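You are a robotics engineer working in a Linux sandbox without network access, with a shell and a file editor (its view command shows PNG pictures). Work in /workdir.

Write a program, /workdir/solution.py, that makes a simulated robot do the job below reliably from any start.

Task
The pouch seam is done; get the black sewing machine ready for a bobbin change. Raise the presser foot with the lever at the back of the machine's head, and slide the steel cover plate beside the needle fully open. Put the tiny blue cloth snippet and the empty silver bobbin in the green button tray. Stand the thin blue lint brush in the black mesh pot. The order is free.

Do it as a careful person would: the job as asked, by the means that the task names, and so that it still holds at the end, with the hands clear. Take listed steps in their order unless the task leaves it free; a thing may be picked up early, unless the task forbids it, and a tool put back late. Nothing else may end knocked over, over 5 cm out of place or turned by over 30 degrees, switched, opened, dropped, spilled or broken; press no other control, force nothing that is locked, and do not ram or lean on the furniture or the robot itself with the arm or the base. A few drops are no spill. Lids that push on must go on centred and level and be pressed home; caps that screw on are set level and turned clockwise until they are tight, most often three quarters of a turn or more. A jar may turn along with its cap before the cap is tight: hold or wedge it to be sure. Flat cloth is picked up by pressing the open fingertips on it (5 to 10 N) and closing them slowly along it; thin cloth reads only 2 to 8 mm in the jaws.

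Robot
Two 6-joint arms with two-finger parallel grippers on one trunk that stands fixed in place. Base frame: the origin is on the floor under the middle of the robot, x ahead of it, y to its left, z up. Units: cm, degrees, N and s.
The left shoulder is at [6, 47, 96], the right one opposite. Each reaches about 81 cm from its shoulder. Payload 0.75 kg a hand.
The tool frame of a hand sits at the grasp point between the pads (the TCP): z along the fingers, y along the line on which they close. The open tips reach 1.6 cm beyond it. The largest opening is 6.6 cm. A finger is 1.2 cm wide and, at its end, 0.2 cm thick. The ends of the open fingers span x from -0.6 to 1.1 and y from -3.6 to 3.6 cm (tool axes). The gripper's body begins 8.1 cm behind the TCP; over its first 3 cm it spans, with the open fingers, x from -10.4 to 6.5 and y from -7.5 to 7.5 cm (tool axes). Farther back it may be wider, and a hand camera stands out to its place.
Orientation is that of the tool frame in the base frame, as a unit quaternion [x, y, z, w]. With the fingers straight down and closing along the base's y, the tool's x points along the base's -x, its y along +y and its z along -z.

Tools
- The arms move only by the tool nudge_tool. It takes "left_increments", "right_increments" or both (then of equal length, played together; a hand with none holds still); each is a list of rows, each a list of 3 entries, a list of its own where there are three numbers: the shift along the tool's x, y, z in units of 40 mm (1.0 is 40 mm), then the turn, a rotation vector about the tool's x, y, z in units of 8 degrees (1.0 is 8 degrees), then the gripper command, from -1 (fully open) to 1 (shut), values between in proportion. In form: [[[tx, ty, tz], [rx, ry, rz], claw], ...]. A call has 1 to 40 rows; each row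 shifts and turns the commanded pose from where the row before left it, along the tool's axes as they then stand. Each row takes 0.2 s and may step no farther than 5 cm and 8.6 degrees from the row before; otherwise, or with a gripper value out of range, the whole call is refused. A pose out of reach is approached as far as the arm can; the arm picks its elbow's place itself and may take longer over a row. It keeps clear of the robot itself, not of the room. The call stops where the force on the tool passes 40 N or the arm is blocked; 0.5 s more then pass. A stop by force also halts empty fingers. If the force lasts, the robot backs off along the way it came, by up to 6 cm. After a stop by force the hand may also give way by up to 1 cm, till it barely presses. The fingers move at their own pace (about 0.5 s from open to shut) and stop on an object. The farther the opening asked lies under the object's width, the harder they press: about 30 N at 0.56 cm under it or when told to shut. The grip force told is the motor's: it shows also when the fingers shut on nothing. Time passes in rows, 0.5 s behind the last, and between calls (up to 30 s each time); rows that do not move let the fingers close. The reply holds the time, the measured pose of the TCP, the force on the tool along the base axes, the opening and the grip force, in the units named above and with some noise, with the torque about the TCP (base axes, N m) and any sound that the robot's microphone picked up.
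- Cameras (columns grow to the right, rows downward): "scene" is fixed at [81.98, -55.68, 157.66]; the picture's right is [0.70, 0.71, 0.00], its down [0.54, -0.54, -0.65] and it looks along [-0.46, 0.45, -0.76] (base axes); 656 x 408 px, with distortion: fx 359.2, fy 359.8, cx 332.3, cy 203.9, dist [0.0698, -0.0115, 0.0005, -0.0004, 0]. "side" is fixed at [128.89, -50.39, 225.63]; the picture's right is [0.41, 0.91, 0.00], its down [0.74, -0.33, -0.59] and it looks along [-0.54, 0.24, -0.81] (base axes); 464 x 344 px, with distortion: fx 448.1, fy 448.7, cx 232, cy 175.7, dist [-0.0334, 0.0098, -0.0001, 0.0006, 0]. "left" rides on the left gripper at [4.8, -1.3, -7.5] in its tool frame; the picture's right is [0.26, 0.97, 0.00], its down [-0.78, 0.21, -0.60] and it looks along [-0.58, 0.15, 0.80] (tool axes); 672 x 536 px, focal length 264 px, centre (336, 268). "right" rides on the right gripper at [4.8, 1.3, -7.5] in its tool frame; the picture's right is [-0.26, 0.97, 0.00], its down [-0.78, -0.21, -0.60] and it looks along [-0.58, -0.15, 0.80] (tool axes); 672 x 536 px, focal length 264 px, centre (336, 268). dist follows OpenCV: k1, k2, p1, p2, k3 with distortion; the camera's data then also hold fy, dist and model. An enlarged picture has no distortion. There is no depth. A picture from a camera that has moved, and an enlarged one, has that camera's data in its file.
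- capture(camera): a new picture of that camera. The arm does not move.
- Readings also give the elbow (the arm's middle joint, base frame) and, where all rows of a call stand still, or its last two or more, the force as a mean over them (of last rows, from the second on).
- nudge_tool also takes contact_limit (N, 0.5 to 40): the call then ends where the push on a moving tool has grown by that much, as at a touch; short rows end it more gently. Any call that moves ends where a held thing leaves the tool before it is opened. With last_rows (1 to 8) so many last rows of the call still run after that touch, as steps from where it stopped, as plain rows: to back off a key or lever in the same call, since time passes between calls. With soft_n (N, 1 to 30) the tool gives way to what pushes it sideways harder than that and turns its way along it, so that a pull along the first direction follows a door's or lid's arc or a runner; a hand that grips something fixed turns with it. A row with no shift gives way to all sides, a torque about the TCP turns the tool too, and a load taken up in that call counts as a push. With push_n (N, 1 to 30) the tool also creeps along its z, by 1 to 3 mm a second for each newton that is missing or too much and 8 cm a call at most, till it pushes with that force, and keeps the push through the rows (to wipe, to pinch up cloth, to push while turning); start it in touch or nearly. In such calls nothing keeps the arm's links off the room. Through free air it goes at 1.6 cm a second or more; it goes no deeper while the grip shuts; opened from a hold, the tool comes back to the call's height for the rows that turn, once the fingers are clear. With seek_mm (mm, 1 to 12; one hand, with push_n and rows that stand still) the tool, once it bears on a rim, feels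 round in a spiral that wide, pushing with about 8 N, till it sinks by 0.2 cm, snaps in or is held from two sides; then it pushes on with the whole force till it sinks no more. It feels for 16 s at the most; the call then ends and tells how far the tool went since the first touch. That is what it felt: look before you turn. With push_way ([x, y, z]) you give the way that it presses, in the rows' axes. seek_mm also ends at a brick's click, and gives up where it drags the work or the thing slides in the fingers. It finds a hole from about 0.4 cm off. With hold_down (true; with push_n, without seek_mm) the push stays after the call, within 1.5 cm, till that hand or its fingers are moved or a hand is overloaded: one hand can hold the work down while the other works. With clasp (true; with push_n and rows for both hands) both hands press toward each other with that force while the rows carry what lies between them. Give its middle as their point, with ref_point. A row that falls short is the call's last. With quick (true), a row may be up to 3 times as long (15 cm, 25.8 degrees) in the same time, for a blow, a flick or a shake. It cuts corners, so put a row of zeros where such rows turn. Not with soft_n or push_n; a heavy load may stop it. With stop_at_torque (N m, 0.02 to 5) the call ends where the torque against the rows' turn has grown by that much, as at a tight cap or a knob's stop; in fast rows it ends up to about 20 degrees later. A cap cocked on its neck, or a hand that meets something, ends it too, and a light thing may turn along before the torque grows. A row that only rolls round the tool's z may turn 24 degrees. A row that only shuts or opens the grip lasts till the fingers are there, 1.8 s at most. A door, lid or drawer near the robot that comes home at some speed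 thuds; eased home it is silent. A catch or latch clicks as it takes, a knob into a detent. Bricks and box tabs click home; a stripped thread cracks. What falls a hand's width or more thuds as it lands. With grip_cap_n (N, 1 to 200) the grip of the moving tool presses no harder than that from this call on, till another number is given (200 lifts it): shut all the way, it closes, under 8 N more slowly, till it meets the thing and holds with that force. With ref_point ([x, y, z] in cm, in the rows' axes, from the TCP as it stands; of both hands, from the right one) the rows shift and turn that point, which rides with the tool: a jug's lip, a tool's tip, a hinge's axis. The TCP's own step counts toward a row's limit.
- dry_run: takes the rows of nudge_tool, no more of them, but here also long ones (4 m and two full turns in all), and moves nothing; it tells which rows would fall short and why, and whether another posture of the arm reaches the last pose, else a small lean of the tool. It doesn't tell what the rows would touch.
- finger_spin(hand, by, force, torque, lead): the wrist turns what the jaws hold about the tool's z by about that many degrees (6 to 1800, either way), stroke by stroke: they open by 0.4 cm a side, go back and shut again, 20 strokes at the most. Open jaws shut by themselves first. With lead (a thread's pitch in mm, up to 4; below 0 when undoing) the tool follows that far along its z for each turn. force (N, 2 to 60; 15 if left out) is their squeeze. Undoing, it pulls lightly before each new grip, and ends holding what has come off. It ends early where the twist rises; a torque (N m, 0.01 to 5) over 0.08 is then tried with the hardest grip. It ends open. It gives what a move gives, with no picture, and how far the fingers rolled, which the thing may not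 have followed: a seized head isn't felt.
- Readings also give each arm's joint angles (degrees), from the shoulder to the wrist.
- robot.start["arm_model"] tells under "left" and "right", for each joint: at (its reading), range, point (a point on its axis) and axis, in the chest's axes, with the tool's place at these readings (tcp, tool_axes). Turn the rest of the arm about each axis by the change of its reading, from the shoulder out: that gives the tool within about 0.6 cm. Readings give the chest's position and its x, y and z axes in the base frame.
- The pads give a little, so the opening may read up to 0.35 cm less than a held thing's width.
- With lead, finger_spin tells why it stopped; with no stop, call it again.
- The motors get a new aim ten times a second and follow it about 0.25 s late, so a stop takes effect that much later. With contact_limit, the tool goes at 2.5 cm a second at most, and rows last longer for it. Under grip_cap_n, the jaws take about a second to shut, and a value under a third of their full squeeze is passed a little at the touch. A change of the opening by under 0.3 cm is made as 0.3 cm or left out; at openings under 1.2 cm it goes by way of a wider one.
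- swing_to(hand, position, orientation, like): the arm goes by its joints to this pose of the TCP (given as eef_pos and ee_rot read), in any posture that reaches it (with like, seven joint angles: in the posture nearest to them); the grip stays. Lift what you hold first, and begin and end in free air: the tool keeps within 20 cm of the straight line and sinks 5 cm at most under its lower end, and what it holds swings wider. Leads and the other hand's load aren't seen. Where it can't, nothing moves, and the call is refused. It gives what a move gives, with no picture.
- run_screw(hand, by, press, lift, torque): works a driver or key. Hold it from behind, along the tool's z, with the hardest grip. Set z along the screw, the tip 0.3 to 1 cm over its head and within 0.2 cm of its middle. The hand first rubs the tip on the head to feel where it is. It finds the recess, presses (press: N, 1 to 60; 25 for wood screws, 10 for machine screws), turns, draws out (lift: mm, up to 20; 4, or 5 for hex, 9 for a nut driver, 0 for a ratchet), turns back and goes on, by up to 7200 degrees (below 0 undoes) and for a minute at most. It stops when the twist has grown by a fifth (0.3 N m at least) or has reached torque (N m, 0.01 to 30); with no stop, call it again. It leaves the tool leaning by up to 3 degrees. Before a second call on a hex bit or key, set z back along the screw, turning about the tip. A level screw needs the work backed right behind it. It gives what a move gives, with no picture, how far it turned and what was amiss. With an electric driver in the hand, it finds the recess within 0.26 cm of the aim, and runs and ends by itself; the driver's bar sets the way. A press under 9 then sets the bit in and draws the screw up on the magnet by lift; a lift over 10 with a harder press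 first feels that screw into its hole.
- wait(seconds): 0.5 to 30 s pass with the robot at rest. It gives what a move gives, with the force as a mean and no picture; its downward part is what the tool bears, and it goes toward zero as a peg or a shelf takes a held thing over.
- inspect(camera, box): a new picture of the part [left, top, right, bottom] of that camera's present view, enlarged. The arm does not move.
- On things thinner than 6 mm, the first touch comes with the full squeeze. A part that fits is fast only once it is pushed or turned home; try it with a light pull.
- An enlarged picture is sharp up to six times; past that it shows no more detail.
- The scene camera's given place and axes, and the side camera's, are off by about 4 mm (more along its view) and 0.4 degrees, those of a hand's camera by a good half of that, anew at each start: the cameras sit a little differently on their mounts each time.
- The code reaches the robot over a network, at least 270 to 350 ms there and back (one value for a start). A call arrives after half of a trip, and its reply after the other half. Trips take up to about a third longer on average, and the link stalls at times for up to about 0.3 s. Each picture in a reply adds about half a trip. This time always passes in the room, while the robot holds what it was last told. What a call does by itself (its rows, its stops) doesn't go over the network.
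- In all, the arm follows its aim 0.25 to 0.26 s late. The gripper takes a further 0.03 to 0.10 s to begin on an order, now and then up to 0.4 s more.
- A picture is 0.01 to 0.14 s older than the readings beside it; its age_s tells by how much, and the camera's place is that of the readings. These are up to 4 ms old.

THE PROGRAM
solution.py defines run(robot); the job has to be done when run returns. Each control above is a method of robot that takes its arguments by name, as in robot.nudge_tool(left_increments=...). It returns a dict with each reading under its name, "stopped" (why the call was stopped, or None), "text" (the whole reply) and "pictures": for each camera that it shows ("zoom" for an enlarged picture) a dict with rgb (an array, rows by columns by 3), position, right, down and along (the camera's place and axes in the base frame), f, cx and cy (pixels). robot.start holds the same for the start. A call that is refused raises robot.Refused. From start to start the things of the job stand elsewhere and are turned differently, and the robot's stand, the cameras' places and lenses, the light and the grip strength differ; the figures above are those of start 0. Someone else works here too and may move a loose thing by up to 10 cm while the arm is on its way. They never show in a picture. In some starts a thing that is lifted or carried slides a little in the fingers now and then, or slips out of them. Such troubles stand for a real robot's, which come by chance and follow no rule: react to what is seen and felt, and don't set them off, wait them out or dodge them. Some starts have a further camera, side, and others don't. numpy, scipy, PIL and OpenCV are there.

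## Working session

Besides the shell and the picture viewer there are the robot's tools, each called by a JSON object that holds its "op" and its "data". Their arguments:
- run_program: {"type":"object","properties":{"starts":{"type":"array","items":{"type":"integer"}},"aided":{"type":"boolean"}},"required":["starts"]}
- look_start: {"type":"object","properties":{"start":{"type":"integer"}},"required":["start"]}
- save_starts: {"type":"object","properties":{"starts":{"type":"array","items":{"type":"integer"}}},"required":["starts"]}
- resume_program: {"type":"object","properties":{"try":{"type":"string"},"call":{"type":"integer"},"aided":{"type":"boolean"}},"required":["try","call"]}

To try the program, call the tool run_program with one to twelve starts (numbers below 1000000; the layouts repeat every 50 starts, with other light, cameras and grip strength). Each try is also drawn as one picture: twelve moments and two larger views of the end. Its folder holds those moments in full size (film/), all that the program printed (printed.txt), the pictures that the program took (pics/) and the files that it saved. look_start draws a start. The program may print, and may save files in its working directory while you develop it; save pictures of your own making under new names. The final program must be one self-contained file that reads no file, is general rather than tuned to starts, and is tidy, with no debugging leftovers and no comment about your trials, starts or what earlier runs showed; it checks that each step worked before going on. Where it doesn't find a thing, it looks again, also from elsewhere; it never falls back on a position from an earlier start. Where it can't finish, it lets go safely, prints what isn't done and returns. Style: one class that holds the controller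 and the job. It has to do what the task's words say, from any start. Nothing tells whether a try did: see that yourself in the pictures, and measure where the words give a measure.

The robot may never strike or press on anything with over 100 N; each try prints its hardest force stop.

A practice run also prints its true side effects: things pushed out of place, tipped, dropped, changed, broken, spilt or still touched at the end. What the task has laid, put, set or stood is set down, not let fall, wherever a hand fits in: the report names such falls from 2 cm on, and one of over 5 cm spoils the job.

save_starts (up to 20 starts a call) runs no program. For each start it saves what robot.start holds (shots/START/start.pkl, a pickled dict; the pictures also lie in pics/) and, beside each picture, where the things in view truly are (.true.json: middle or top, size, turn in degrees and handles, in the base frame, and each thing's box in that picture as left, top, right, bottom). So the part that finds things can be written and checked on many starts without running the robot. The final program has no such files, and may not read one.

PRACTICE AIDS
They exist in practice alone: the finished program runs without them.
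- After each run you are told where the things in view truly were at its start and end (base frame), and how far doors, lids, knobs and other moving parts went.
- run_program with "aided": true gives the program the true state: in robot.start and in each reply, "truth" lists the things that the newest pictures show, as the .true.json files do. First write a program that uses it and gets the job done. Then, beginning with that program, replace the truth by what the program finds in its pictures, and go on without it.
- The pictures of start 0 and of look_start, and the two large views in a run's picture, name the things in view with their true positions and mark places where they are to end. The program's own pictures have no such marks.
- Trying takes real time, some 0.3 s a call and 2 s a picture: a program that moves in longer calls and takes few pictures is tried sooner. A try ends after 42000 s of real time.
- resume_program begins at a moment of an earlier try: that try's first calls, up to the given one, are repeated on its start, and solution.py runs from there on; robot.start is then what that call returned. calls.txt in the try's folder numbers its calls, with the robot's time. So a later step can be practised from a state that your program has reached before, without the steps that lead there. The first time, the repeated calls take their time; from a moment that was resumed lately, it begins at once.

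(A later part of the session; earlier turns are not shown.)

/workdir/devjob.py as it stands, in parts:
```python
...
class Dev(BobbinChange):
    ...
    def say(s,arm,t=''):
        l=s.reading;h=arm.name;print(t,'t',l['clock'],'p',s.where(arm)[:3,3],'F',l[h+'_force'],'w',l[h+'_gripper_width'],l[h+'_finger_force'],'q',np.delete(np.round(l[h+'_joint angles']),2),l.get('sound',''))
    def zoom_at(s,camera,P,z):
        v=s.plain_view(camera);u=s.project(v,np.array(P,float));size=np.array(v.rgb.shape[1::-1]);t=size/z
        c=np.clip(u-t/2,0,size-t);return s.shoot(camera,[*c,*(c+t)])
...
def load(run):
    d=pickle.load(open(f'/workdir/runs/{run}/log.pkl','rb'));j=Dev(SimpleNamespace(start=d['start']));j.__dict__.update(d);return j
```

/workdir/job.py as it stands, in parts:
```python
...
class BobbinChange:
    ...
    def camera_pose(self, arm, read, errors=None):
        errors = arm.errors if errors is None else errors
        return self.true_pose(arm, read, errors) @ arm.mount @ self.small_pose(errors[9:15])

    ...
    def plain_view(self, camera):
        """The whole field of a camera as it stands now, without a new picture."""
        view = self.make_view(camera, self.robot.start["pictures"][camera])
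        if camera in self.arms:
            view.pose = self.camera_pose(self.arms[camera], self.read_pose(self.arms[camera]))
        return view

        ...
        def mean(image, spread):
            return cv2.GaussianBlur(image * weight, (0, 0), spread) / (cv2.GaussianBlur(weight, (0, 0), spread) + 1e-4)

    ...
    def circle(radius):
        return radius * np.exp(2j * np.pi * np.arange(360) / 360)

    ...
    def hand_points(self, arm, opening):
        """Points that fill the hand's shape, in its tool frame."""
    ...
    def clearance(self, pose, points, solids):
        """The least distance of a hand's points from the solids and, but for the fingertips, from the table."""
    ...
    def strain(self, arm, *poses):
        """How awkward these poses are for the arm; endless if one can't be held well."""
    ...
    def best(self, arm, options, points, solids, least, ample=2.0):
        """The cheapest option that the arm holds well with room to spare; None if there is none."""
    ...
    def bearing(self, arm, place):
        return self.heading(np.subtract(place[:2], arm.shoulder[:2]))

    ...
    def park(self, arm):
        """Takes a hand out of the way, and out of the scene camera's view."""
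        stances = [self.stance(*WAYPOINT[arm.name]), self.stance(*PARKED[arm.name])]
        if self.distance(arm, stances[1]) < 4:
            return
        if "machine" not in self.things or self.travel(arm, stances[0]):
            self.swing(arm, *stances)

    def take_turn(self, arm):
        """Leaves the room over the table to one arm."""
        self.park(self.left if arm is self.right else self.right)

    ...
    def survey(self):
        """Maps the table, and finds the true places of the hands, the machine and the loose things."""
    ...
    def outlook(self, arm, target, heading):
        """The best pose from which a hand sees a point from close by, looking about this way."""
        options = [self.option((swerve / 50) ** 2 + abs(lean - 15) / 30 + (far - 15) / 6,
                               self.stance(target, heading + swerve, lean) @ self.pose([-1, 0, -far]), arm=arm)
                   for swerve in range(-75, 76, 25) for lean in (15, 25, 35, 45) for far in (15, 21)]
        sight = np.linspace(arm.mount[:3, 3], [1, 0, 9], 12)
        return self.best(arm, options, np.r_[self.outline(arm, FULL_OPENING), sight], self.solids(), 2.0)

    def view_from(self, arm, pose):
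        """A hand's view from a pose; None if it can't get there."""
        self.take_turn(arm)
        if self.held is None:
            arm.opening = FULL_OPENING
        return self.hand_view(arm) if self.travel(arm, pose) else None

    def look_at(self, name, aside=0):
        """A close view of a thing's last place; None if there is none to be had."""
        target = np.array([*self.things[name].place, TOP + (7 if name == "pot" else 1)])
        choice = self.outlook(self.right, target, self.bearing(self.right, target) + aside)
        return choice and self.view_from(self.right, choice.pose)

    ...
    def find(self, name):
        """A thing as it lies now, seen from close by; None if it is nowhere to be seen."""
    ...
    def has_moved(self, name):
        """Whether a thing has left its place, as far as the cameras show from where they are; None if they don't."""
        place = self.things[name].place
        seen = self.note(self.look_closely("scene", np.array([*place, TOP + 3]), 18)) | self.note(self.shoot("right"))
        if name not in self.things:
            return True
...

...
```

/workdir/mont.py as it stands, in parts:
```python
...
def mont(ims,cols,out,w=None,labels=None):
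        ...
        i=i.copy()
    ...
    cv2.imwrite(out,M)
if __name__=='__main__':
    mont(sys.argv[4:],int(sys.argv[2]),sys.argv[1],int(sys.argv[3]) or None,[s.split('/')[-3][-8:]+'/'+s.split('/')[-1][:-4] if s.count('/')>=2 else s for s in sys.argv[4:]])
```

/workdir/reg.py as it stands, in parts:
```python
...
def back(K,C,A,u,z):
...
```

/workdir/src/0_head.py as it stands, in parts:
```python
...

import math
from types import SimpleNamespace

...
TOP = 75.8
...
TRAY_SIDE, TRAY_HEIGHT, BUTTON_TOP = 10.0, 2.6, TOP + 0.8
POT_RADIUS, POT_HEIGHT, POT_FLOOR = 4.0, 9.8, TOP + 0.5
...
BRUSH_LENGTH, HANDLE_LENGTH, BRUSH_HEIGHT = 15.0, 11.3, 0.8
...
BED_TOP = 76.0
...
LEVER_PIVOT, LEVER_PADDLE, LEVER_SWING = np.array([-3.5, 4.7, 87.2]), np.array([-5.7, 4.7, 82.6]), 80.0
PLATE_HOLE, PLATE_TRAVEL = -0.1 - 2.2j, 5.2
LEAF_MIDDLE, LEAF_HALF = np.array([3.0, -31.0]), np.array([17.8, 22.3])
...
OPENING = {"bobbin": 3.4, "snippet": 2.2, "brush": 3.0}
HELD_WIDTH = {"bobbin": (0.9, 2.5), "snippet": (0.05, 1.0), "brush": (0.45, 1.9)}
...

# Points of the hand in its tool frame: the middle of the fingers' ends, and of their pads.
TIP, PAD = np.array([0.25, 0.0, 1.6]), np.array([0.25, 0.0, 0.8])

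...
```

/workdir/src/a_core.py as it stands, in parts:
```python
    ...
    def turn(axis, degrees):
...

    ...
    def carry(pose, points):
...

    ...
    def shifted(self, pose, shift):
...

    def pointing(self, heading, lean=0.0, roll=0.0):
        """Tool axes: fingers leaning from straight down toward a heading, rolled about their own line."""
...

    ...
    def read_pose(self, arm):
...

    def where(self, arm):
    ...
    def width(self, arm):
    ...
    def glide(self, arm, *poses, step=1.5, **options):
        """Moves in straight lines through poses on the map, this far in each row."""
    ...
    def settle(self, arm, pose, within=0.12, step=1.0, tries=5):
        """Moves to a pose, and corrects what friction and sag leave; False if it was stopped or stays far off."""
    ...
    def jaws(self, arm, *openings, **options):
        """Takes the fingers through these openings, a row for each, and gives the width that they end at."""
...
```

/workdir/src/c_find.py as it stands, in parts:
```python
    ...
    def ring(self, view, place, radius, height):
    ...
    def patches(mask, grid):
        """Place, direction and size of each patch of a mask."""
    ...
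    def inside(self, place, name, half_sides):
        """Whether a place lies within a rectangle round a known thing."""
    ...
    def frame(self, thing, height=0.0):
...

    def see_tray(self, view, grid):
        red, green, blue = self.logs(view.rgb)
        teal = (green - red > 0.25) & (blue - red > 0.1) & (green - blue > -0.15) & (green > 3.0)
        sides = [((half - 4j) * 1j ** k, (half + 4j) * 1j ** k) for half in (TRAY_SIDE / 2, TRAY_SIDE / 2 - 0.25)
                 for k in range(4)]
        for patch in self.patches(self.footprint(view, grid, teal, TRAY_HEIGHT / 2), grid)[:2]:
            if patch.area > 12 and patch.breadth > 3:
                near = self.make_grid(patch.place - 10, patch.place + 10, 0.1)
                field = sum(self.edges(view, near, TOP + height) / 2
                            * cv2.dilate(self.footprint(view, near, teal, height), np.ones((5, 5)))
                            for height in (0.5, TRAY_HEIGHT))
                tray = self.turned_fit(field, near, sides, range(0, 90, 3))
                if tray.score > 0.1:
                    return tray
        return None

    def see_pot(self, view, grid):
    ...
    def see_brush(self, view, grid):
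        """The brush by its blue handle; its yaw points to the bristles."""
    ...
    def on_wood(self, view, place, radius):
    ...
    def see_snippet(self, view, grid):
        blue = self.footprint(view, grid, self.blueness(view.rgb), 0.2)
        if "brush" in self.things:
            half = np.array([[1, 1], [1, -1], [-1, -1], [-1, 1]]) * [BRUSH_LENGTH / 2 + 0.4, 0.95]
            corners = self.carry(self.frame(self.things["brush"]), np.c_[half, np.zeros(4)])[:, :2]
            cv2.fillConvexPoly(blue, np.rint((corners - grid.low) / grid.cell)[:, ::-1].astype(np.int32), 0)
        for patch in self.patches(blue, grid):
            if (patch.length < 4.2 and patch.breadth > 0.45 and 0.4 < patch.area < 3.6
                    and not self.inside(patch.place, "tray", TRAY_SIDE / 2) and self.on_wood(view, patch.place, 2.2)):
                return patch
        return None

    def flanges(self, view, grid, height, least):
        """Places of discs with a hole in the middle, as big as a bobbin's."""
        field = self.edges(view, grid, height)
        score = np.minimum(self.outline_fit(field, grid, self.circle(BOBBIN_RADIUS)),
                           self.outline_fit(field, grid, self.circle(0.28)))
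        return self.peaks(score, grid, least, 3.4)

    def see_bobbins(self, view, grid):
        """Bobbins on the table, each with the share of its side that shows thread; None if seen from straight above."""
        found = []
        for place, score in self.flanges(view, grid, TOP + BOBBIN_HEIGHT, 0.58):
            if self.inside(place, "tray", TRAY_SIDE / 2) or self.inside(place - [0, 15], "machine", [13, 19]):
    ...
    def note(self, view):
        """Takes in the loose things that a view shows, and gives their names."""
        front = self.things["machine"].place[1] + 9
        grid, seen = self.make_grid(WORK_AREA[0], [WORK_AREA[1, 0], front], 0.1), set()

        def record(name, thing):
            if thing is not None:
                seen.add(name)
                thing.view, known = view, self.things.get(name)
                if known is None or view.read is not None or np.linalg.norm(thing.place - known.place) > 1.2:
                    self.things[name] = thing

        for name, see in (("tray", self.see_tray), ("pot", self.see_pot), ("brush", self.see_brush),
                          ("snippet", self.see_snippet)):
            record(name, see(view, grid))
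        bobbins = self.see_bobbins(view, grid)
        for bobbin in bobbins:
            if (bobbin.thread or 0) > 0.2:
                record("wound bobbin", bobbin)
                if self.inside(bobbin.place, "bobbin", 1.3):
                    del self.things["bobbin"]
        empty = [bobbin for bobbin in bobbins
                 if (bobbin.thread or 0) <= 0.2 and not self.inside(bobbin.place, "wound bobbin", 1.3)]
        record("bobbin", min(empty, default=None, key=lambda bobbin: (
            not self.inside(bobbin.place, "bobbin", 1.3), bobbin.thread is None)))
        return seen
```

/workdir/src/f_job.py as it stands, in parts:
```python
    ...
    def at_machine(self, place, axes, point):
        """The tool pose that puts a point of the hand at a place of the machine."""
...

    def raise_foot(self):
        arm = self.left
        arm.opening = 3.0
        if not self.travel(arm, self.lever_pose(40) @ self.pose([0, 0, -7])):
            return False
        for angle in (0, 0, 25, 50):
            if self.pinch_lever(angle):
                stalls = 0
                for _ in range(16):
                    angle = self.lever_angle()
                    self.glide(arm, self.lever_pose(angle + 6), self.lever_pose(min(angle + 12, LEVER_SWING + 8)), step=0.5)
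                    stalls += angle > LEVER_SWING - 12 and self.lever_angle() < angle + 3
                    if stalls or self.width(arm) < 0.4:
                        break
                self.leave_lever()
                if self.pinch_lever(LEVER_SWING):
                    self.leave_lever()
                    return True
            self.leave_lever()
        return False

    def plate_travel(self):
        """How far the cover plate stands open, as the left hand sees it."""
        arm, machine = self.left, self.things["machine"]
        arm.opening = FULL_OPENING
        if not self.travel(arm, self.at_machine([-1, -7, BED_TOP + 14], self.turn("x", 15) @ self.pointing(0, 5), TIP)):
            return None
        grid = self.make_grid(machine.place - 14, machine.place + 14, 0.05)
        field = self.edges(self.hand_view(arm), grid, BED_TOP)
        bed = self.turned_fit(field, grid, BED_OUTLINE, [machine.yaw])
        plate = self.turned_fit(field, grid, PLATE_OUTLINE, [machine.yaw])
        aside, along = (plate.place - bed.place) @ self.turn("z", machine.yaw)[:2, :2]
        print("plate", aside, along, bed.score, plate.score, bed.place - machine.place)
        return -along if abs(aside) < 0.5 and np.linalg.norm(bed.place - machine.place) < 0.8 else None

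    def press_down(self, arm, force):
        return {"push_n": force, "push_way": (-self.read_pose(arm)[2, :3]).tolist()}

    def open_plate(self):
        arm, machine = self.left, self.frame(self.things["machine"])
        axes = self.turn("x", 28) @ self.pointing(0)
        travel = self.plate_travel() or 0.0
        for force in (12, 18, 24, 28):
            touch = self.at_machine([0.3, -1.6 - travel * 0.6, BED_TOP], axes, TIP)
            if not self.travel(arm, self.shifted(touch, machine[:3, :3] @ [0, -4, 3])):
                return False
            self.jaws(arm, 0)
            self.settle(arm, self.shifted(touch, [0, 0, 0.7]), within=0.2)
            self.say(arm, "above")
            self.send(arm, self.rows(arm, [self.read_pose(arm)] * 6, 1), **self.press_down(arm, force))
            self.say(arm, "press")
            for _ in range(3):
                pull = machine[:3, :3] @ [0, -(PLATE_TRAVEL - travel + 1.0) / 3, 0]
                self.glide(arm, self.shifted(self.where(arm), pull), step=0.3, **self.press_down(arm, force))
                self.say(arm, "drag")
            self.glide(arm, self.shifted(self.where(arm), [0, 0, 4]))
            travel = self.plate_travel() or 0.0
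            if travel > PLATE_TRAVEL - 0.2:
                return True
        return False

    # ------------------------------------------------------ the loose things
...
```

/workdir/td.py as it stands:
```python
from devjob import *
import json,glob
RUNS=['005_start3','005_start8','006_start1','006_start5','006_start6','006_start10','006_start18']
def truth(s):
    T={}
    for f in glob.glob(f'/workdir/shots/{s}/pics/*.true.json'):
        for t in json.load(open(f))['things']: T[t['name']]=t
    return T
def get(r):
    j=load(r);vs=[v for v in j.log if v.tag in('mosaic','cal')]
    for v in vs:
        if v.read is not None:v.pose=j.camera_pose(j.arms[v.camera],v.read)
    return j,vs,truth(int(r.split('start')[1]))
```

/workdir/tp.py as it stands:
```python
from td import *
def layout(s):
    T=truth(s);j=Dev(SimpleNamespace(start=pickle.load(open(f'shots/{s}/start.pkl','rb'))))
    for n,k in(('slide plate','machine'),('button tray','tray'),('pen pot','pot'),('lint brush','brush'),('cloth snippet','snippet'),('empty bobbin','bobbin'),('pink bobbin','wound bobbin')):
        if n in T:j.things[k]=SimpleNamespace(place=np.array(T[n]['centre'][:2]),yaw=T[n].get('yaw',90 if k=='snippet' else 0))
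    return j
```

View /workdir/v/a.png

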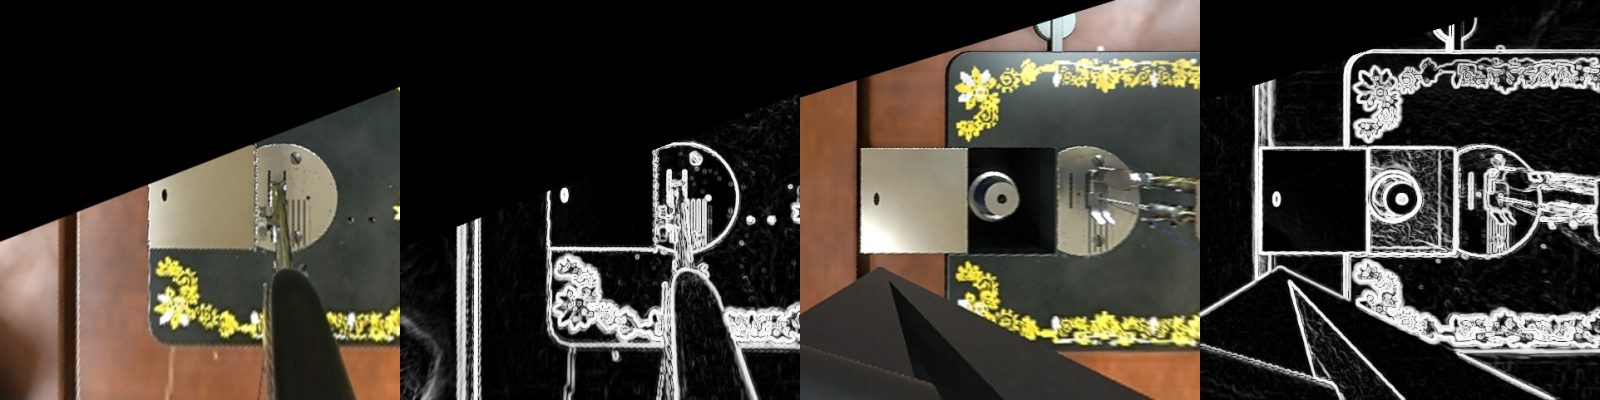

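```bash
cd /workdir; python3 - <<'E'
p='src/c_find.py';s=open(p).read()
s=s.replace('''    def see_tray(self, view, grid):''','''    def see_plate(self, view):
        """How far the cover plate stands open, from the edges across its track; None if they don't show."""
        cell = 0.05
        across, along = np.linspace(-2.7, 2.7, 19), np.arange(4.0, -9.5, -cell)
        track = self.carry(self.frame(self.things["machine"]), [[x, y, BED_TOP] for x in across for y in along])
        colours = cv2.GaussianBlur(self.colours(view, track).reshape(len(across), len(along), 3), (7, 1), 1.2)
        steps = np.quantile(np.linalg.norm(np.gradient(colours, axis=1), axis=2), 0.35, axis=0)
        edge = steps / (steps + 0.06)
        length = round(PLATE_LENGTH / cell)
        score, travel = max(
            (edge[seam] + edge[seam + gap] + edge[seam + gap + length] - 2 * edge[seam + gap:][8:length - 8].max(), gap * cell)
            for seam in range(9, 24) for gap in range(round(PLATE_TRAVEL / cell) + 6))
        print("plate", score, travel)
        return travel if score > 1.0 else None

    def see_tray(self, view, grid):''')
old=s[s.index('        for patch in self.patches(blue, grid):'):s.index('    def flanges(')]
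s=s.replace(old,'''        for patch in self.patches(blue, grid):
            if (patch.length < 4.2 and patch.breadth > 0.45 and 0.4 < patch.area < 3.6
                    and not self.inside(patch.place, "tray", TRAY_SIDE / 2) and self.on_wood(view, patch.place, 2.2)
                    and not self.behind_pot(view, patch.place)):
                return patch
        return None

    def behind_pot(self, view, place):
        """Whether the brush that stands in the pot may be what a view shows at a place."""
        if "standing brush" not in self.things:
            return False
        ray = np.linspace([*place, TOP], view.pose[:3, 3], 200)
        ray = ray[ray[:, 2] < POT_FLOOR + BRUSH_LENGTH]
        reach = np.maximum(POT_RADIUS, 0.6 * (ray[:, 2] - TOP))
        return bool((np.linalg.norm(ray[:, :2] - self.things["pot"].place, axis=1) < reach).any())

''')
s=s.replace('''        """Takes in the loose things that a view shows, and gives their names."""
''','''        """Takes in the loose things that a view shows, and gives their names."""
        if view is None:
            return set()
''')
s=s.replace('''        for name, see in (("tray", self.see_tray), ("pot", self.see_pot), ("brush", self.see_brush),
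                          ("snippet", self.see_snippet)):
            record(name, see(view, grid))
''','''        record("tray", self.see_tray(view, grid))
        record("pot", self.see_pot(view, grid))
        if "standing brush" in self.things:
            self.things["standing brush"] = self.things["pot"]
        if self.held is not None:
            return seen
        record("brush", self.see_brush(view, grid))
        record("snippet", self.see_snippet(view, grid))
''')
open(p,'w').write(s)
p='src/0_head.py';s=open(p).read()
s=s.replace("PLATE_HOLE, PLATE_TRAVEL = -0.1 - 2.2j, 5.2","PLATE_LENGTH, PLATE_TRAVEL = 6.35, 5.2")
open(p,'w').write(s)

p='src/f_job.py';s=open(p).read()
s=s[:s.index('    def plate_travel(')]
s=s.replace('''        arm = self.left
        arm.opening = 3.0
        if not self.travel''','''        arm = self.left
        self.take_turn(arm)
        arm.opening = 3.0
        if not self.travel''').replace("def raise_foot(self):","def raise_foot(self, least):")
s+='''    def plate_travel(self):
        """How far the cover plate stands open; None if no hand can see it."""
        target = self.carry(self.frame(self.things["machine"]), [0, -2.5, BED_TOP])
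        for heading in (40, 90, 0):
            choices = [self.outlook(arm, target, heading) for arm in self.arms.values()]
            choice = min(filter(None, choices), key=lambda choice: choice.cost, default=None)
            view = choice and self.view_from(choice.arm, choice.pose)
            travel = view and self.see_plate(view)
            if travel is not None:
                return travel
        return None

    def plate_stroke(self, travel, least):
        """With which arm and between which poses to draw the plate out by a fingertip."""
        first, last = -1.6 - 0.7 * travel, -1.6 + 0.3 * travel - PLATE_TRAVEL - 1.0
        choices = []
        for arm in self.arms.values():
            options = []
            for angles in itertools.product(range(10, 91, 10), range(25, 46, 5), range(-180, 180, 15)):
                axes = self.pointing(*angles)
                corner = TIP - [TIP_HALF * np.sign(axes[2, 0]), 0, 0]
                options.append(self.option(angles[1] / 90, *(self.at_machine([0.6, y, BED_TOP], axes, corner)
                                                             for y in (first, last)), arm=arm))
            choices.append(self.best(arm, options, self.hand_points(arm, 0), self.solids(), least + 0.6, 2.5))
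        return min(filter(None, choices), key=lambda choice: choice.cost, default=None)

    def press_down(self, arm, force):
        return {"push_n": force, "push_way": (-self.read_pose(arm)[2, :3]).tolist()}

    def open_plate(self, least):
        travel = 0.0
        for force in (12, 18, 24, 28):
            stroke = self.plate_stroke(travel, least)
            if stroke is None:
                return False
            arm, (first, last) = stroke.arm, stroke.poses
            self.debug("stroke", arm.name, stroke.cost, stroke.room, first[:3, 2], first[:3, 0])
            way = (last - first)[:3, 3] / np.linalg.norm((last - first)[:3, 3])
            self.take_turn(arm)
            arm.opening = 0
            if not self.travel(arm, self.shifted(first, 3 * way + [0, 0, 3])):
                return False
            self.settle(arm, self.shifted(first, [0, 0, 1.0]), within=0.2)
            self.settle(arm, self.shifted(first, [0, 0, 0.1]), within=0.15, tries=2)
            self.say(arm, "above")
            self.jaws(arm, *[0] * 6, **self.press_down(arm, force))
            self.say(arm, "press")
            for _ in range(7):
                miss = (last - self.where(arm))[:3, 3] * [1, 1, 0]
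                if miss @ way < 0.3:
                    break
                pull = miss - way * max(0, miss @ way - 2.0)
                self.glide(arm, self.pose(self.where(arm)[:3, 3] + pull, last[:3, :3]), step=0.3, **self.press_down(arm, force))
                self.say(arm, "drag")
            self.settle(arm, self.shifted(self.where(arm), [0, 0, 3]), within=0.6)
            travel = self.plate_travel() or 0.0
            if travel > PLATE_TRAVEL - 0.25:
                return True
        return False

    # ------------------------------------------------- taking and carrying

    def grip_pose(self, place, axes, level):
        """The tool pose with its pads over a place and its lowest fingertip at a level."""
        pose = self.pose([*place, 0], axes) @ self.pose([-TIP[0], 0, -1.15])
        corners = self.carry(pose, [TIP - [TIP_HALF, 0, 0], TIP + [TIP_HALF, 0, 0]])
        return self.shifted(pose, [0, 0, level - corners[:, 2].min()])

    def grips(self, place, headings, level, leans=range(0, 56, 5), rolls=(0,)):
        return [self.option(abs(lean) / 45, self.grip_pose(place, self.pointing(heading, lean, roll), level), lean=lean)
                for heading in headings for lean in leans for roll in rolls]

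    def best_grip(self, name, options, least):
        return self.best(self.right, options, self.hand_points(self.right, OPENING[name]), self.solids(but=[name]), least, 1.2)

    def holds(self, name):
        low, high = HELD_WIDTH[name]
        return low < self.width(self.right) < high

    def pick(self, name, grip, points):
        """Takes a thing and lifts it; False if it has been moved meanwhile or doesn't come along."""
        arm, place = self.right, self.things[name].place
        arm.opening = OPENING[name]
        self.debug("grip", name, grip.lean, grip.cost, grip.room, place)
        if not self.travel(arm, self.shifted(grip.pose, [0, 0, 4])) or self.has_moved(name):
            return False
        pose = self.shifted(grip.pose, [*(self.things[name].place - place), 0])
        if not self.settle(arm, self.shifted(pose, [0, 0, 1.5]), within=0.15):
            return False
        self.settle(arm, pose, within=0.15, tries=3)
        self.say(arm, "at %s" % pose[:3, 3])
        if name == "snippet":
            self.jaws(arm, *[arm.opening] * 5, **self.press_down(arm, 5))
            self.say(arm, "press")
            self.jaws(arm, *np.linspace(arm.opening, 0, 12), **self.press_down(arm, 5))
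        else:
            self.jaws(arm, 0)
        self.say(arm, "shut")
        if self.holds(name):
            self.held = SimpleNamespace(name=name, points=points, origin=pose)
            self.settle(arm, self.shifted(pose, [0, 0, 3]), within=0.8, step=0.6)
            self.say(arm, "lifted")
        if not self.holds(name):
            self.release(name)
            return False
        del self.things[name]
        return True

    def release(self, name, back=4.0):
        """Opens the fingers and draws them back."""
        arm, self.held = self.right, None
        self.jaws(arm, OPENING[name] - 0.4)
        way = [0, 0, back] if back <= 4 else -back * self.where(arm)[:3, 2]
        self.settle(arm, self.shifted(self.where(arm), way), within=0.8)

    def put_back(self):
        """Sets what is held down where it was taken."""
        arm, held = self.right, self.held
        if self.holds(held.name):
            self.travel(arm, self.shifted(held.origin, [0, 0, 3]))
            self.settle(arm, self.shifted(held.origin, [0, 0, 0.2]), within=0.2)
        self.release(held.name)

    def deliver(self, vessel, plan, height):
        """Lowers what is held into a vessel, by the spot that a plan gives; None if that fails."""
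        arm, name = self.right, self.held.name
        for _ in range(5):
            spot = plan()
            if spot is None:
                break
            self.debug("spot", vessel, spot.cost, spot.room, self.things[vessel].place)
            above = self.shifted(spot.pose, [0, 0, height])
            arrived = self.travel(arm, above)
            if not self.holds(name):
                break
            moved = self.has_moved(vessel)
            self.say(arm, "over %s %s" % (arrived, moved))
            if moved is None and self.find(vessel) is None:
                break
            if arrived and moved is False:
                if self.settle(arm, spot.pose, within=0.25, step=1.0, tries=3) and not self.has_moved(vessel):
                    self.say(arm, "down")
                    return spot
                self.settle(arm, above, within=0.6)
        self.put_back()
        return None

    # ------------------------------------------------------------ the tray

    def tray_spot(self, name, lean=None):
        """How to hold the hand to set a thing down in the tray: the bobbin as level as it was taken."""
        arm, tray = self.right, self.things["tray"]
        options = []
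        for cell in np.ndindex(5, 5):
            offset = self.turn("z", tray.yaw)[:2, :2] @ (np.array(cell) - 2) * 1.1
            place = tray.place + offset
            colours = np.concatenate([self.ring(tray.view, place, radius, BUTTON_TOP) for radius in (0.5, 1.0)])
            cost = colours.std(axis=0).mean() if name == "bobbin" else 0
            cost += np.sum(offset ** 2) / 12 + 3 * sum(np.linalg.norm(offset - other) < 2.2 for other in self.filled)
            for option in self.grips(place, self.bearing(arm, place) + np.array([0, -20, 20]),
                                     BUTTON_TOP + (0.4 if name == "bobbin" else 0.7),
                                     range(0, 61, 10) if lean is None else (lean - 8, lean, lean + 8)):
                option.offset = offset
                option.cost += cost + (0 if lean is None else abs(option.lean - lean) / 6)
                options.append(option)
        return self.best(arm, options, self.hand_points(arm, 3.0), self.solids(but=[name]), 0.2, 1.5)

    def small_grip(self, name, least):
        """The grip on the bobbin, at a lean that suits the tray, or across the snippet."""
        thing = self.things[name]
        if name == "snippet":
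            headings = [thing.yaw + turn + aside for turn in (0, 180) for aside in (-20, 0, 20)]
            return self.best_grip(name, self.grips(thing.place, headings, TOP + 0.05), least)
        spot = self.tray_spot(name)
        options = self.grips(thing.place, self.bearing(self.right, thing.place) + np.arange(-90, 91, 15), TOP + 0.2)
        for option in options:
            option.cost += 0 if spot is None else max(0, abs(option.lean - spot.lean - 2) - 3) / 4
        return self.best_grip(name, options, least)

    def stow(self, name, least):
        """Puts the snippet or the bobbin in the tray."""
        points = TIP + np.array(list(itertools.product((-1, 1), (-1, 1), (-0.5, 0.6))))
        for _ in range(6):
            if self.find("tray") is None or self.find(name) is None:
                return False
            grip = self.small_grip(name, least)
            if grip is None:
                return False
            if not self.pick(name, grip, points):
                continue
            spot = self.deliver("tray", lambda: self.tray_spot(name, grip.lean if name == "bobbin" else None), 4)
            if spot is None:
                continue
            self.release(name)
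            self.filled.append(spot.offset)
            self.tag = "after " + name
            self.note(self.look_at("tray"))
            self.tag = ""
            if name not in self.things:
                return True
        return False

    # ------------------------------------------------------------ the brush

    def brush_grips(self, brush, alongs):
        """Grips across the brush at these places along it, each with the brush's pose in the hand."""
        lying, options = self.frame(brush, TOP + BRUSH_HEIGHT / 2), []
        for along in alongs:
            for option in self.grips(self.carry(lying, [along, 0, 0])[:2], [brush.yaw + 180], TOP + 0.12,
                                     range(-40, 51, 10), (0, 180)):
                option.hold = np.linalg.inv(option.pose) @ lying
                option.cost += abs(along - alongs[0]) / 3
                options.append(option)
        return options

    def pot_spot(self, hold):
        """How to hold the hand to stand the brush on the pot's floor, bristles up."""
        arm, pot = self.right, self.things["pot"]
        options = []
        for swerve, tilt in itertools.product(range(-105, 106, 15), (-10, 0, 10, 20)):
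            standing = self.turn("z", self.bearing(arm, pot.place) + swerve) @ self.turn("y", -90 - tilt)
            brush = self.pose([*pot.place, POT_FLOOR + 4.9], standing) @ self.pose([BRUSH_LENGTH / 2 - 4.5, 0, 0])
            pose = brush @ np.linalg.inv(hold)
            options.append(self.option(abs(tilt - 3) / 20, pose, self.shifted(pose, [0, 0, POT_HEIGHT + 1.5])))
        return self.best(arm, options, self.hand_points(arm, OPENING["brush"]), self.solids(but=["brush"]), 0.8)

    def standing_grip(self, brush, least):
        """The grip near the bristles from which the brush can be stood in the pot; None if there is none."""
        options = [option for option in self.brush_grips(brush, (4.6, 3.0)) if self.strain(self.right, option.pose) < math.inf]
        for option in options:
            spot = self.pot_spot(option.hold)
            option.cost += math.inf if spot is None else spot.cost
        return self.best_grip("brush", options, least)

    def brush_points(self, hold):
        return self.carry(hold, [[along, 0, 0] for along in np.linspace(-BRUSH_LENGTH / 2, BRUSH_LENGTH / 2, 16)])

    def turning_grip(self, least):
        """A grip on the handle, with the pose that lays the brush down again where it has a standing grip."""
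        arm, brush, machine = self.right, self.things["brush"], self.frame(self.things["machine"])
        solids, bare = self.solids(but=["brush"]), self.brush_points(np.eye(4))
        layouts = []
        for shift in itertools.product(range(-12, 13, 3), repeat=2):
            for swerve in range(-60, 61, 30):
                place = brush.place + shift
                layout = SimpleNamespace(place=place, yaw=self.bearing(arm, place) + 180 + swerve)
                lying = self.frame(layout, TOP + BRUSH_HEIGHT / 2)
                on_leaf = np.abs(self.carry(np.linalg.inv(machine) @ lying, bare)[:, :2] - LEAF_MIDDLE) < LEAF_HALF - 2.5
                room = self.clearance(lying @ self.pose([0, 0, 5]), bare - [0, 0, 0], [
                    (frame, half, rounding, 300, False) for frame, half, rounding, *_ in solids])
                if on_leaf.all() and room > 2.0:
                    layouts.append((np.linalg.norm(shift) / 8 + abs(swerve) / 40 + max(0, 4 - room), layout, lying))
        grips = self.brush_grips(brush, (0, -2.5, 2.5))
        for _, layout, lying in sorted(layouts, key=lambda entry: entry[0])[:40]:
            options = [self.option(grip.cost, grip.pose, lying @ np.linalg.inv(grip.hold), hold=grip.hold, lean=grip.lean)
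                       for grip in grips]
            grip = self.best_grip("brush", options, least)
            if grip is not None and self.standing_grip(layout, 0.8) is not None:
                grip.layout = layout
                return grip
        return None

    def stand_brush(self, least):
        arm = self.right
        for _ in range(7):
            if self.find("pot") is None or self.find("brush") is None:
                return False
            grip = self.standing_grip(self.things["brush"], least) or self.turning_grip(least)
            if grip is None:
                return False
            if not self.pick("brush", grip, self.brush_points(grip.hold)):
                continue
            if len(grip.poses) > 1:
                self.held.origin = grip.poses[1]
                self.put_back()
                self.things["brush"] = grip.layout
            elif self.deliver("pot", lambda: self.pot_spot(grip.hold), POT_HEIGHT + 1.5) is not None:
                self.release("brush", 8)
                self.things["standing brush"] = self.things["pot"]
                self.tag = "after brush"
                self.note(self.look_at("pot"))
                self.has_moved("pot")
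                self.tag = ""
                if "brush" not in self.things:
                    return True
                del self.things["standing brush"]
        return False

    # ------------------------------------------------------------- the job

    def work(self):
        steps = {"raise the presser foot": self.raise_foot,
                 "slide the cover plate open": self.open_plate,
                 "put the snippet in the tray": lambda least: self.stow("snippet", least),
                 "put the bobbin in the tray": lambda least: self.stow("bobbin", least),
                 "stand the brush in the pot": self.stand_brush}
        undone = list(steps)
        if self.survey():
            self.debug({name: (thing.place, thing.yaw) for name, thing in self.things.items()})
            for least in (0.8, 0.4, 0.1):
                for step in list(undone):
                    if steps[step](least):
                        undone.remove(step)
                    self.debug("==", step, step not in undone, self.reading["clock"])
        for arm in self.arms.values():
            self.park(arm)
        print("Not done: " + "; ".join(undone) if undone else "All done.")
'''
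open(p,'w').write(s)
p='src/0_head.py';s=open(p).read()
s=s.replace("import math\n","import itertools\nimport math\n")
s=s.replace('''# Points of the hand in its tool frame: the middle of the fingers' ends, and of their pads.
TIP, PAD = np.array([0.25, 0.0, 1.6]), np.array([0.25, 0.0, 0.8])''','''# In the tool frame: the middle of the fingers' pads, and the middle and half width of their ends.
PAD, TIP, TIP_HALF = np.array([0.25, 0.0, 0.8]), np.array([0.25, 0.0, 1.6]), 0.63''')
open(p,'w').write(s)
p='devjob.py';s=open(p).read()
s=s.replace("    def zoom_at(","    def debug(s,*a):\n        print(*[np.round(x,2) if isinstance(x,(float,np.floating)) else x for x in a])\n    def zoom_at(")
open(p,'w').write(s)
E
sh build.sh; cat > t7.py <<'E'
from td import *
j=load('007_start1')
vs=[v for v in j.log if v.camera=='left']
j.things['machine']=SimpleNamespace(place=np.array([40,16.8]),yaw=0)
for v in vs:
    v.pose=j.camera_pose(j.left,v.read);j.see_plate(v)
E
python3 t7.py | tr '\n' ';'
cat > t5.py <<'E'
from tp import *
for s in range(20):
    j=layout(s);t=time.time()
    st=j.plate_stroke(0,0.8)
    target = j.carry(j.frame(j.things["machine"]), [0, -2.5, BED_TOP])
    lk=[j.outlook(a,target,40) for a in j.arms.values()]
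    o=f"{s} {st and (st.arm.name,round(st.cost,1),round(st.room,1))} look {[l and round(l.cost,1) for l in lk]}"
    for n in('snippet','bobbin'):
        if n in j.things:
            j.things['tray'].view=j.plain_view('scene')
            g=j.small_grip(n,0.8);sp=g and j.tray_spot(n,g.lean if n=='bobbin' else None)
            o+=f" {n} {g and (g.lean,round(g.cost,1),round(g.room,1))} {sp and (sp.lean,round(sp.cost,1),round(sp.room,1))}"
    g=j.standing_grip(j.things['brush'],0.8)
    o+=f" brush {g and (g.lean,round(g.cost,1),round(g.room,1))}"
    if g is None:
        g=j.turning_grip(0.8);o+=f" turn {g and (g.lean,round(g.cost,1),round(g.room,1),g.layout.place-j.things['brush'].place,round(g.layout.yaw-j.things['brush'].yaw))}"
    print(o.replace('np.float64',''),round(time.time()-t,1))
E
python3 t5.py
```

```text
plate 1.9088138569511328 0.0;plate 2.1739977001792528 0.2;plate 0.0 5.45;plate 2.0790167095894083 0.15000000000000002;plate 2.2329603588568054 0.2;plate 1.247594444063523 0.0;plate 1.976604106624719 0.2;plate 0.0 5.45;plate 1.4563514812077394 0.0;plate 1.2944358174713364 0.0;plate 1.142374047882846 0.05;plate 1.7059722932028483 0.05;plate 1.4580316611015496 0.1;plate 1.6703467132112837 0.05;plate 2.2437796589507486 0.2;plate 1.739045590461632 0.2;plate 1.4248006689060062 0.05;plate 1.615431666903966 2.75;plate 1.500443062245359 4.9;plate 2.147749093640442 5.3500000000000005;plate 2.483410724006551 5.4;0 ('right', (2.0), (2.0)) look [(0.7), (0.7)] snippet (0, (0.0), (4.1)) (30, (0.9), (1.3)) bobbin (30, (0.8), (2.9)) (30, (1.6), (1.6)) brush (10, (0.8), (3.8)) 4.6
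1 ('left', (2.2), (1.6)) look [(0.4), (0.7)] snippet (5, (0.1), (3.2)) (30, (1.3), (1.2)) bobbin (30, (0.8), (2.0)) (30, (1.8), (1.6)) brush (10, (0.8), (3.7)) 5.4
2 ('right', (2.0), (2.0)) look [(0.7), (0.7)] snippet (0, (0.0), (4.1)) (30, (0.7), (1.5)) bobbin (30, (0.8), (2.8)) (30, (1.1), (1.4)) brush (10, (0.8), (2.9)) 5.1
3 ('left', (1.9), (1.7)) look [(0.4), (1.1)] snippet None None bobbin (20, (0.5), (3.1)) (20, (1.0), (1.4)) brush (10, (0.7), (3.8)) 4.8
4 ('left', (2.2), (1.6)) look [(0.4), (0.7)] snippet (5, (0.1), (2.7)) (40, (1.9), (1.0)) bobbin (40, (1.1), (2.3)) (40, (3.0), (1.2)) brush (10, (0.7), (2.5)) 3.8
5 ('left', (2.2), (1.6)) look [(0.4), (0.7)] snippet None None bobbin (10, (0.2), (1.2)) (10, (0.9), (1.5)) brush (10, (0.7), (3.8)) 7.7
6 ('left', (2.2), (1.6)) look [(0.4), (0.7)] snippet (5, (0.1), (3.9)) (40, (1.6), (1.1)) bobbin (30, (0.8), (2.9)) (30, (2.0), (1.4)) brush None turn None 4.3
7 ('left', (2.2), (1.6)) look [(0.4), (0.7)] snippet (5, (0.1), (3.9)) (40, (1.8), (1.0)) bobbin (40, (1.1), (2.3)) (40, (2.6), (1.2)) brush None turn (-10, (3.0), (3.4), array([-9.,  0.]), 266) 3.4
8 ('right', (2.0), (2.0)) look [(0.7), (0.7)] snippet (0, (0.0), (4.1)) (30, (1.5), (1.2)) bobbin (30, (0.7), (1.1)) (30, (2.5), (1.0)) brush None turn None 3.8
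9 ('right', (2.0), (2.0)) look [(0.7), (0.7)] snippet (0, (0.0), (4.1)) (30, (1.0), (1.3)) bobbin (30, (0.7), (2.9)) (30, (1.7), (1.6)) brush (10, (0.8), (3.6)) 3.4
10 ('left', (1.7), (1.7)) look [(0.4), (1.1)] snippet (15, (0.3), (3.5)) (40, (2.3), (1.4)) bobbin (40, (1.0), (1.6)) (40, (3.0), (1.2)) brush (10, (0.7), (2.4)) 4.0
11 ('left', (2.2), (1.6)) look [(0.4), (0.7)] snippet (5, (0.1), (3.9)) (40, (1.6), (1.2)) bobbin (40, (1.1), (1.7)) (40, (2.5), (1.2)) brush (10, (0.8), (3.2)) 3.7
12 ('left', (3.0), (1.6)) look [(0.5), (0.9)] snippet (10, (0.3), (3.7)) (40, (3.2), (1.0)) bobbin (40, (1.1), (2.3)) (40, (4.5), (0.7)) brush (10, (0.8), (3.8)) 2.4
13 ('left', (2.2), (1.6)) look [(0.4), (0.7)] snippet (5, (0.1), (3.9)) (40, (3.2), (1.1)) bobbin (40, (1.1), (2.3)) (40, (4.3), (0.8)) brush (10, (0.9), (3.8)) 3.5
14 None look [(0.4), (0.7)] snippet None None bobbin (30, (3.8), (0.9)) (30, (1.0), (1.7)) brush None turn (-20, (1.7), (1.3), array([0., 0.]), 238) 4.1
15 ('left', (2.2), (1.6)) look [(0.4), (0.7)] snippet (5, (0.1), (3.9)) (40, (2.4), (1.0)) bobbin (40, (1.0), (2.3)) (40, (3.5), (1.0)) brush (10, (0.7), (3.0)) 4.0
16 ('left', (1.5), (2.0)) look [(0.4), (1.1)] snippet (15, (0.3), (3.5)) (40, (3.4), (0.9)) bobbin (40, (1.1), (2.2)) (40, (4.4), (0.7)) brush (10, (0.7), (2.9)) 3.6
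17 ('right', (3.9), (1.4)) look [(0.7), (0.7)] snippet (0, (0.0), (1.5)) (30, (0.7), (1.4)) bobbin (35, (1.1), (1.6)) (35, (1.3), (1.5)) brush (10, (0.8), (3.8)) 2.8
18 ('left', (3.0), (1.6)) look [(0.5), (0.9)] snippet (10, (0.3), (2.1)) (40, (2.1), (1.0)) bobbin None None brush (10, (1.4), (2.4)) 2.4
19 ('left', (2.2), (1.6)) look [(0.4), (0.7)] snippet (5, (0.1), (3.9)) (30, (1.5), (1.1)) bobbin (30, (0.7), (2.0)) (30, (1.9), (1.5)) brush (10, (0.7), (3.8)) 3.9
```

```bash
cd /workdir; cat > t8.py <<'E'
from tp import *
from mont import mont
ims=[]
def draw(j,label):
    im=np.full((420,420,3),255,np.uint8);m=j.things['machine']
    P=lambda p:(int((p[1]+52)*5),int((p[0]-5)*5))
    F=j.frame(m)
    def poly(F,h,c):cv2.polylines(im,[np.array([P(j.carry(F,[a*h[0],b*h[1],0])) for a,b in((1,1),(1,-1),(-1,-1),(-1,1))])],True,c,1)
    poly(F@j.pose([*LEAF_MIDDLE,0]),LEAF_HALF,(0,120,200));poly(F@j.pose([0,0,0]),(3,3),(0,0,0));poly(F@j.pose([0,6,0]),(3.5,3.8),(0,0,0))
    T=j.things
    poly(j.frame(T['tray']),(5,5),(0,160,0));cv2.circle(im,P(T['pot'].place),20,(0,0,0),2)
    poly(j.frame(T['brush']),(7.5,.6),(255,0,0));cv2.circle(im,P(j.carry(j.frame(T['brush']),[7,0,0])),4,(0,0,0),-1)
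    for n,c in(('bobbin',(128,128,128)),('wound bobbin',(255,0,255)),('snippet',(255,0,0))):
        if n in T:cv2.circle(im,P(T[n].place),5,c,-1)
    cv2.circle(im,P([6,-47]),8,(0,0,255),-1);cv2.line(im,P([20,-62]),P([20,62]),(0,0,0),1)
    cv2.putText(im,str(label),(380,20),0,.7,(0,0,0),2)
    return im
if __name__=='__main__':
    mont([draw(layout(s),s) for s in (3,5,6,8,14,18)],3,'v/a.png')
E
python3 t8.py
```

```text
(no output)
```

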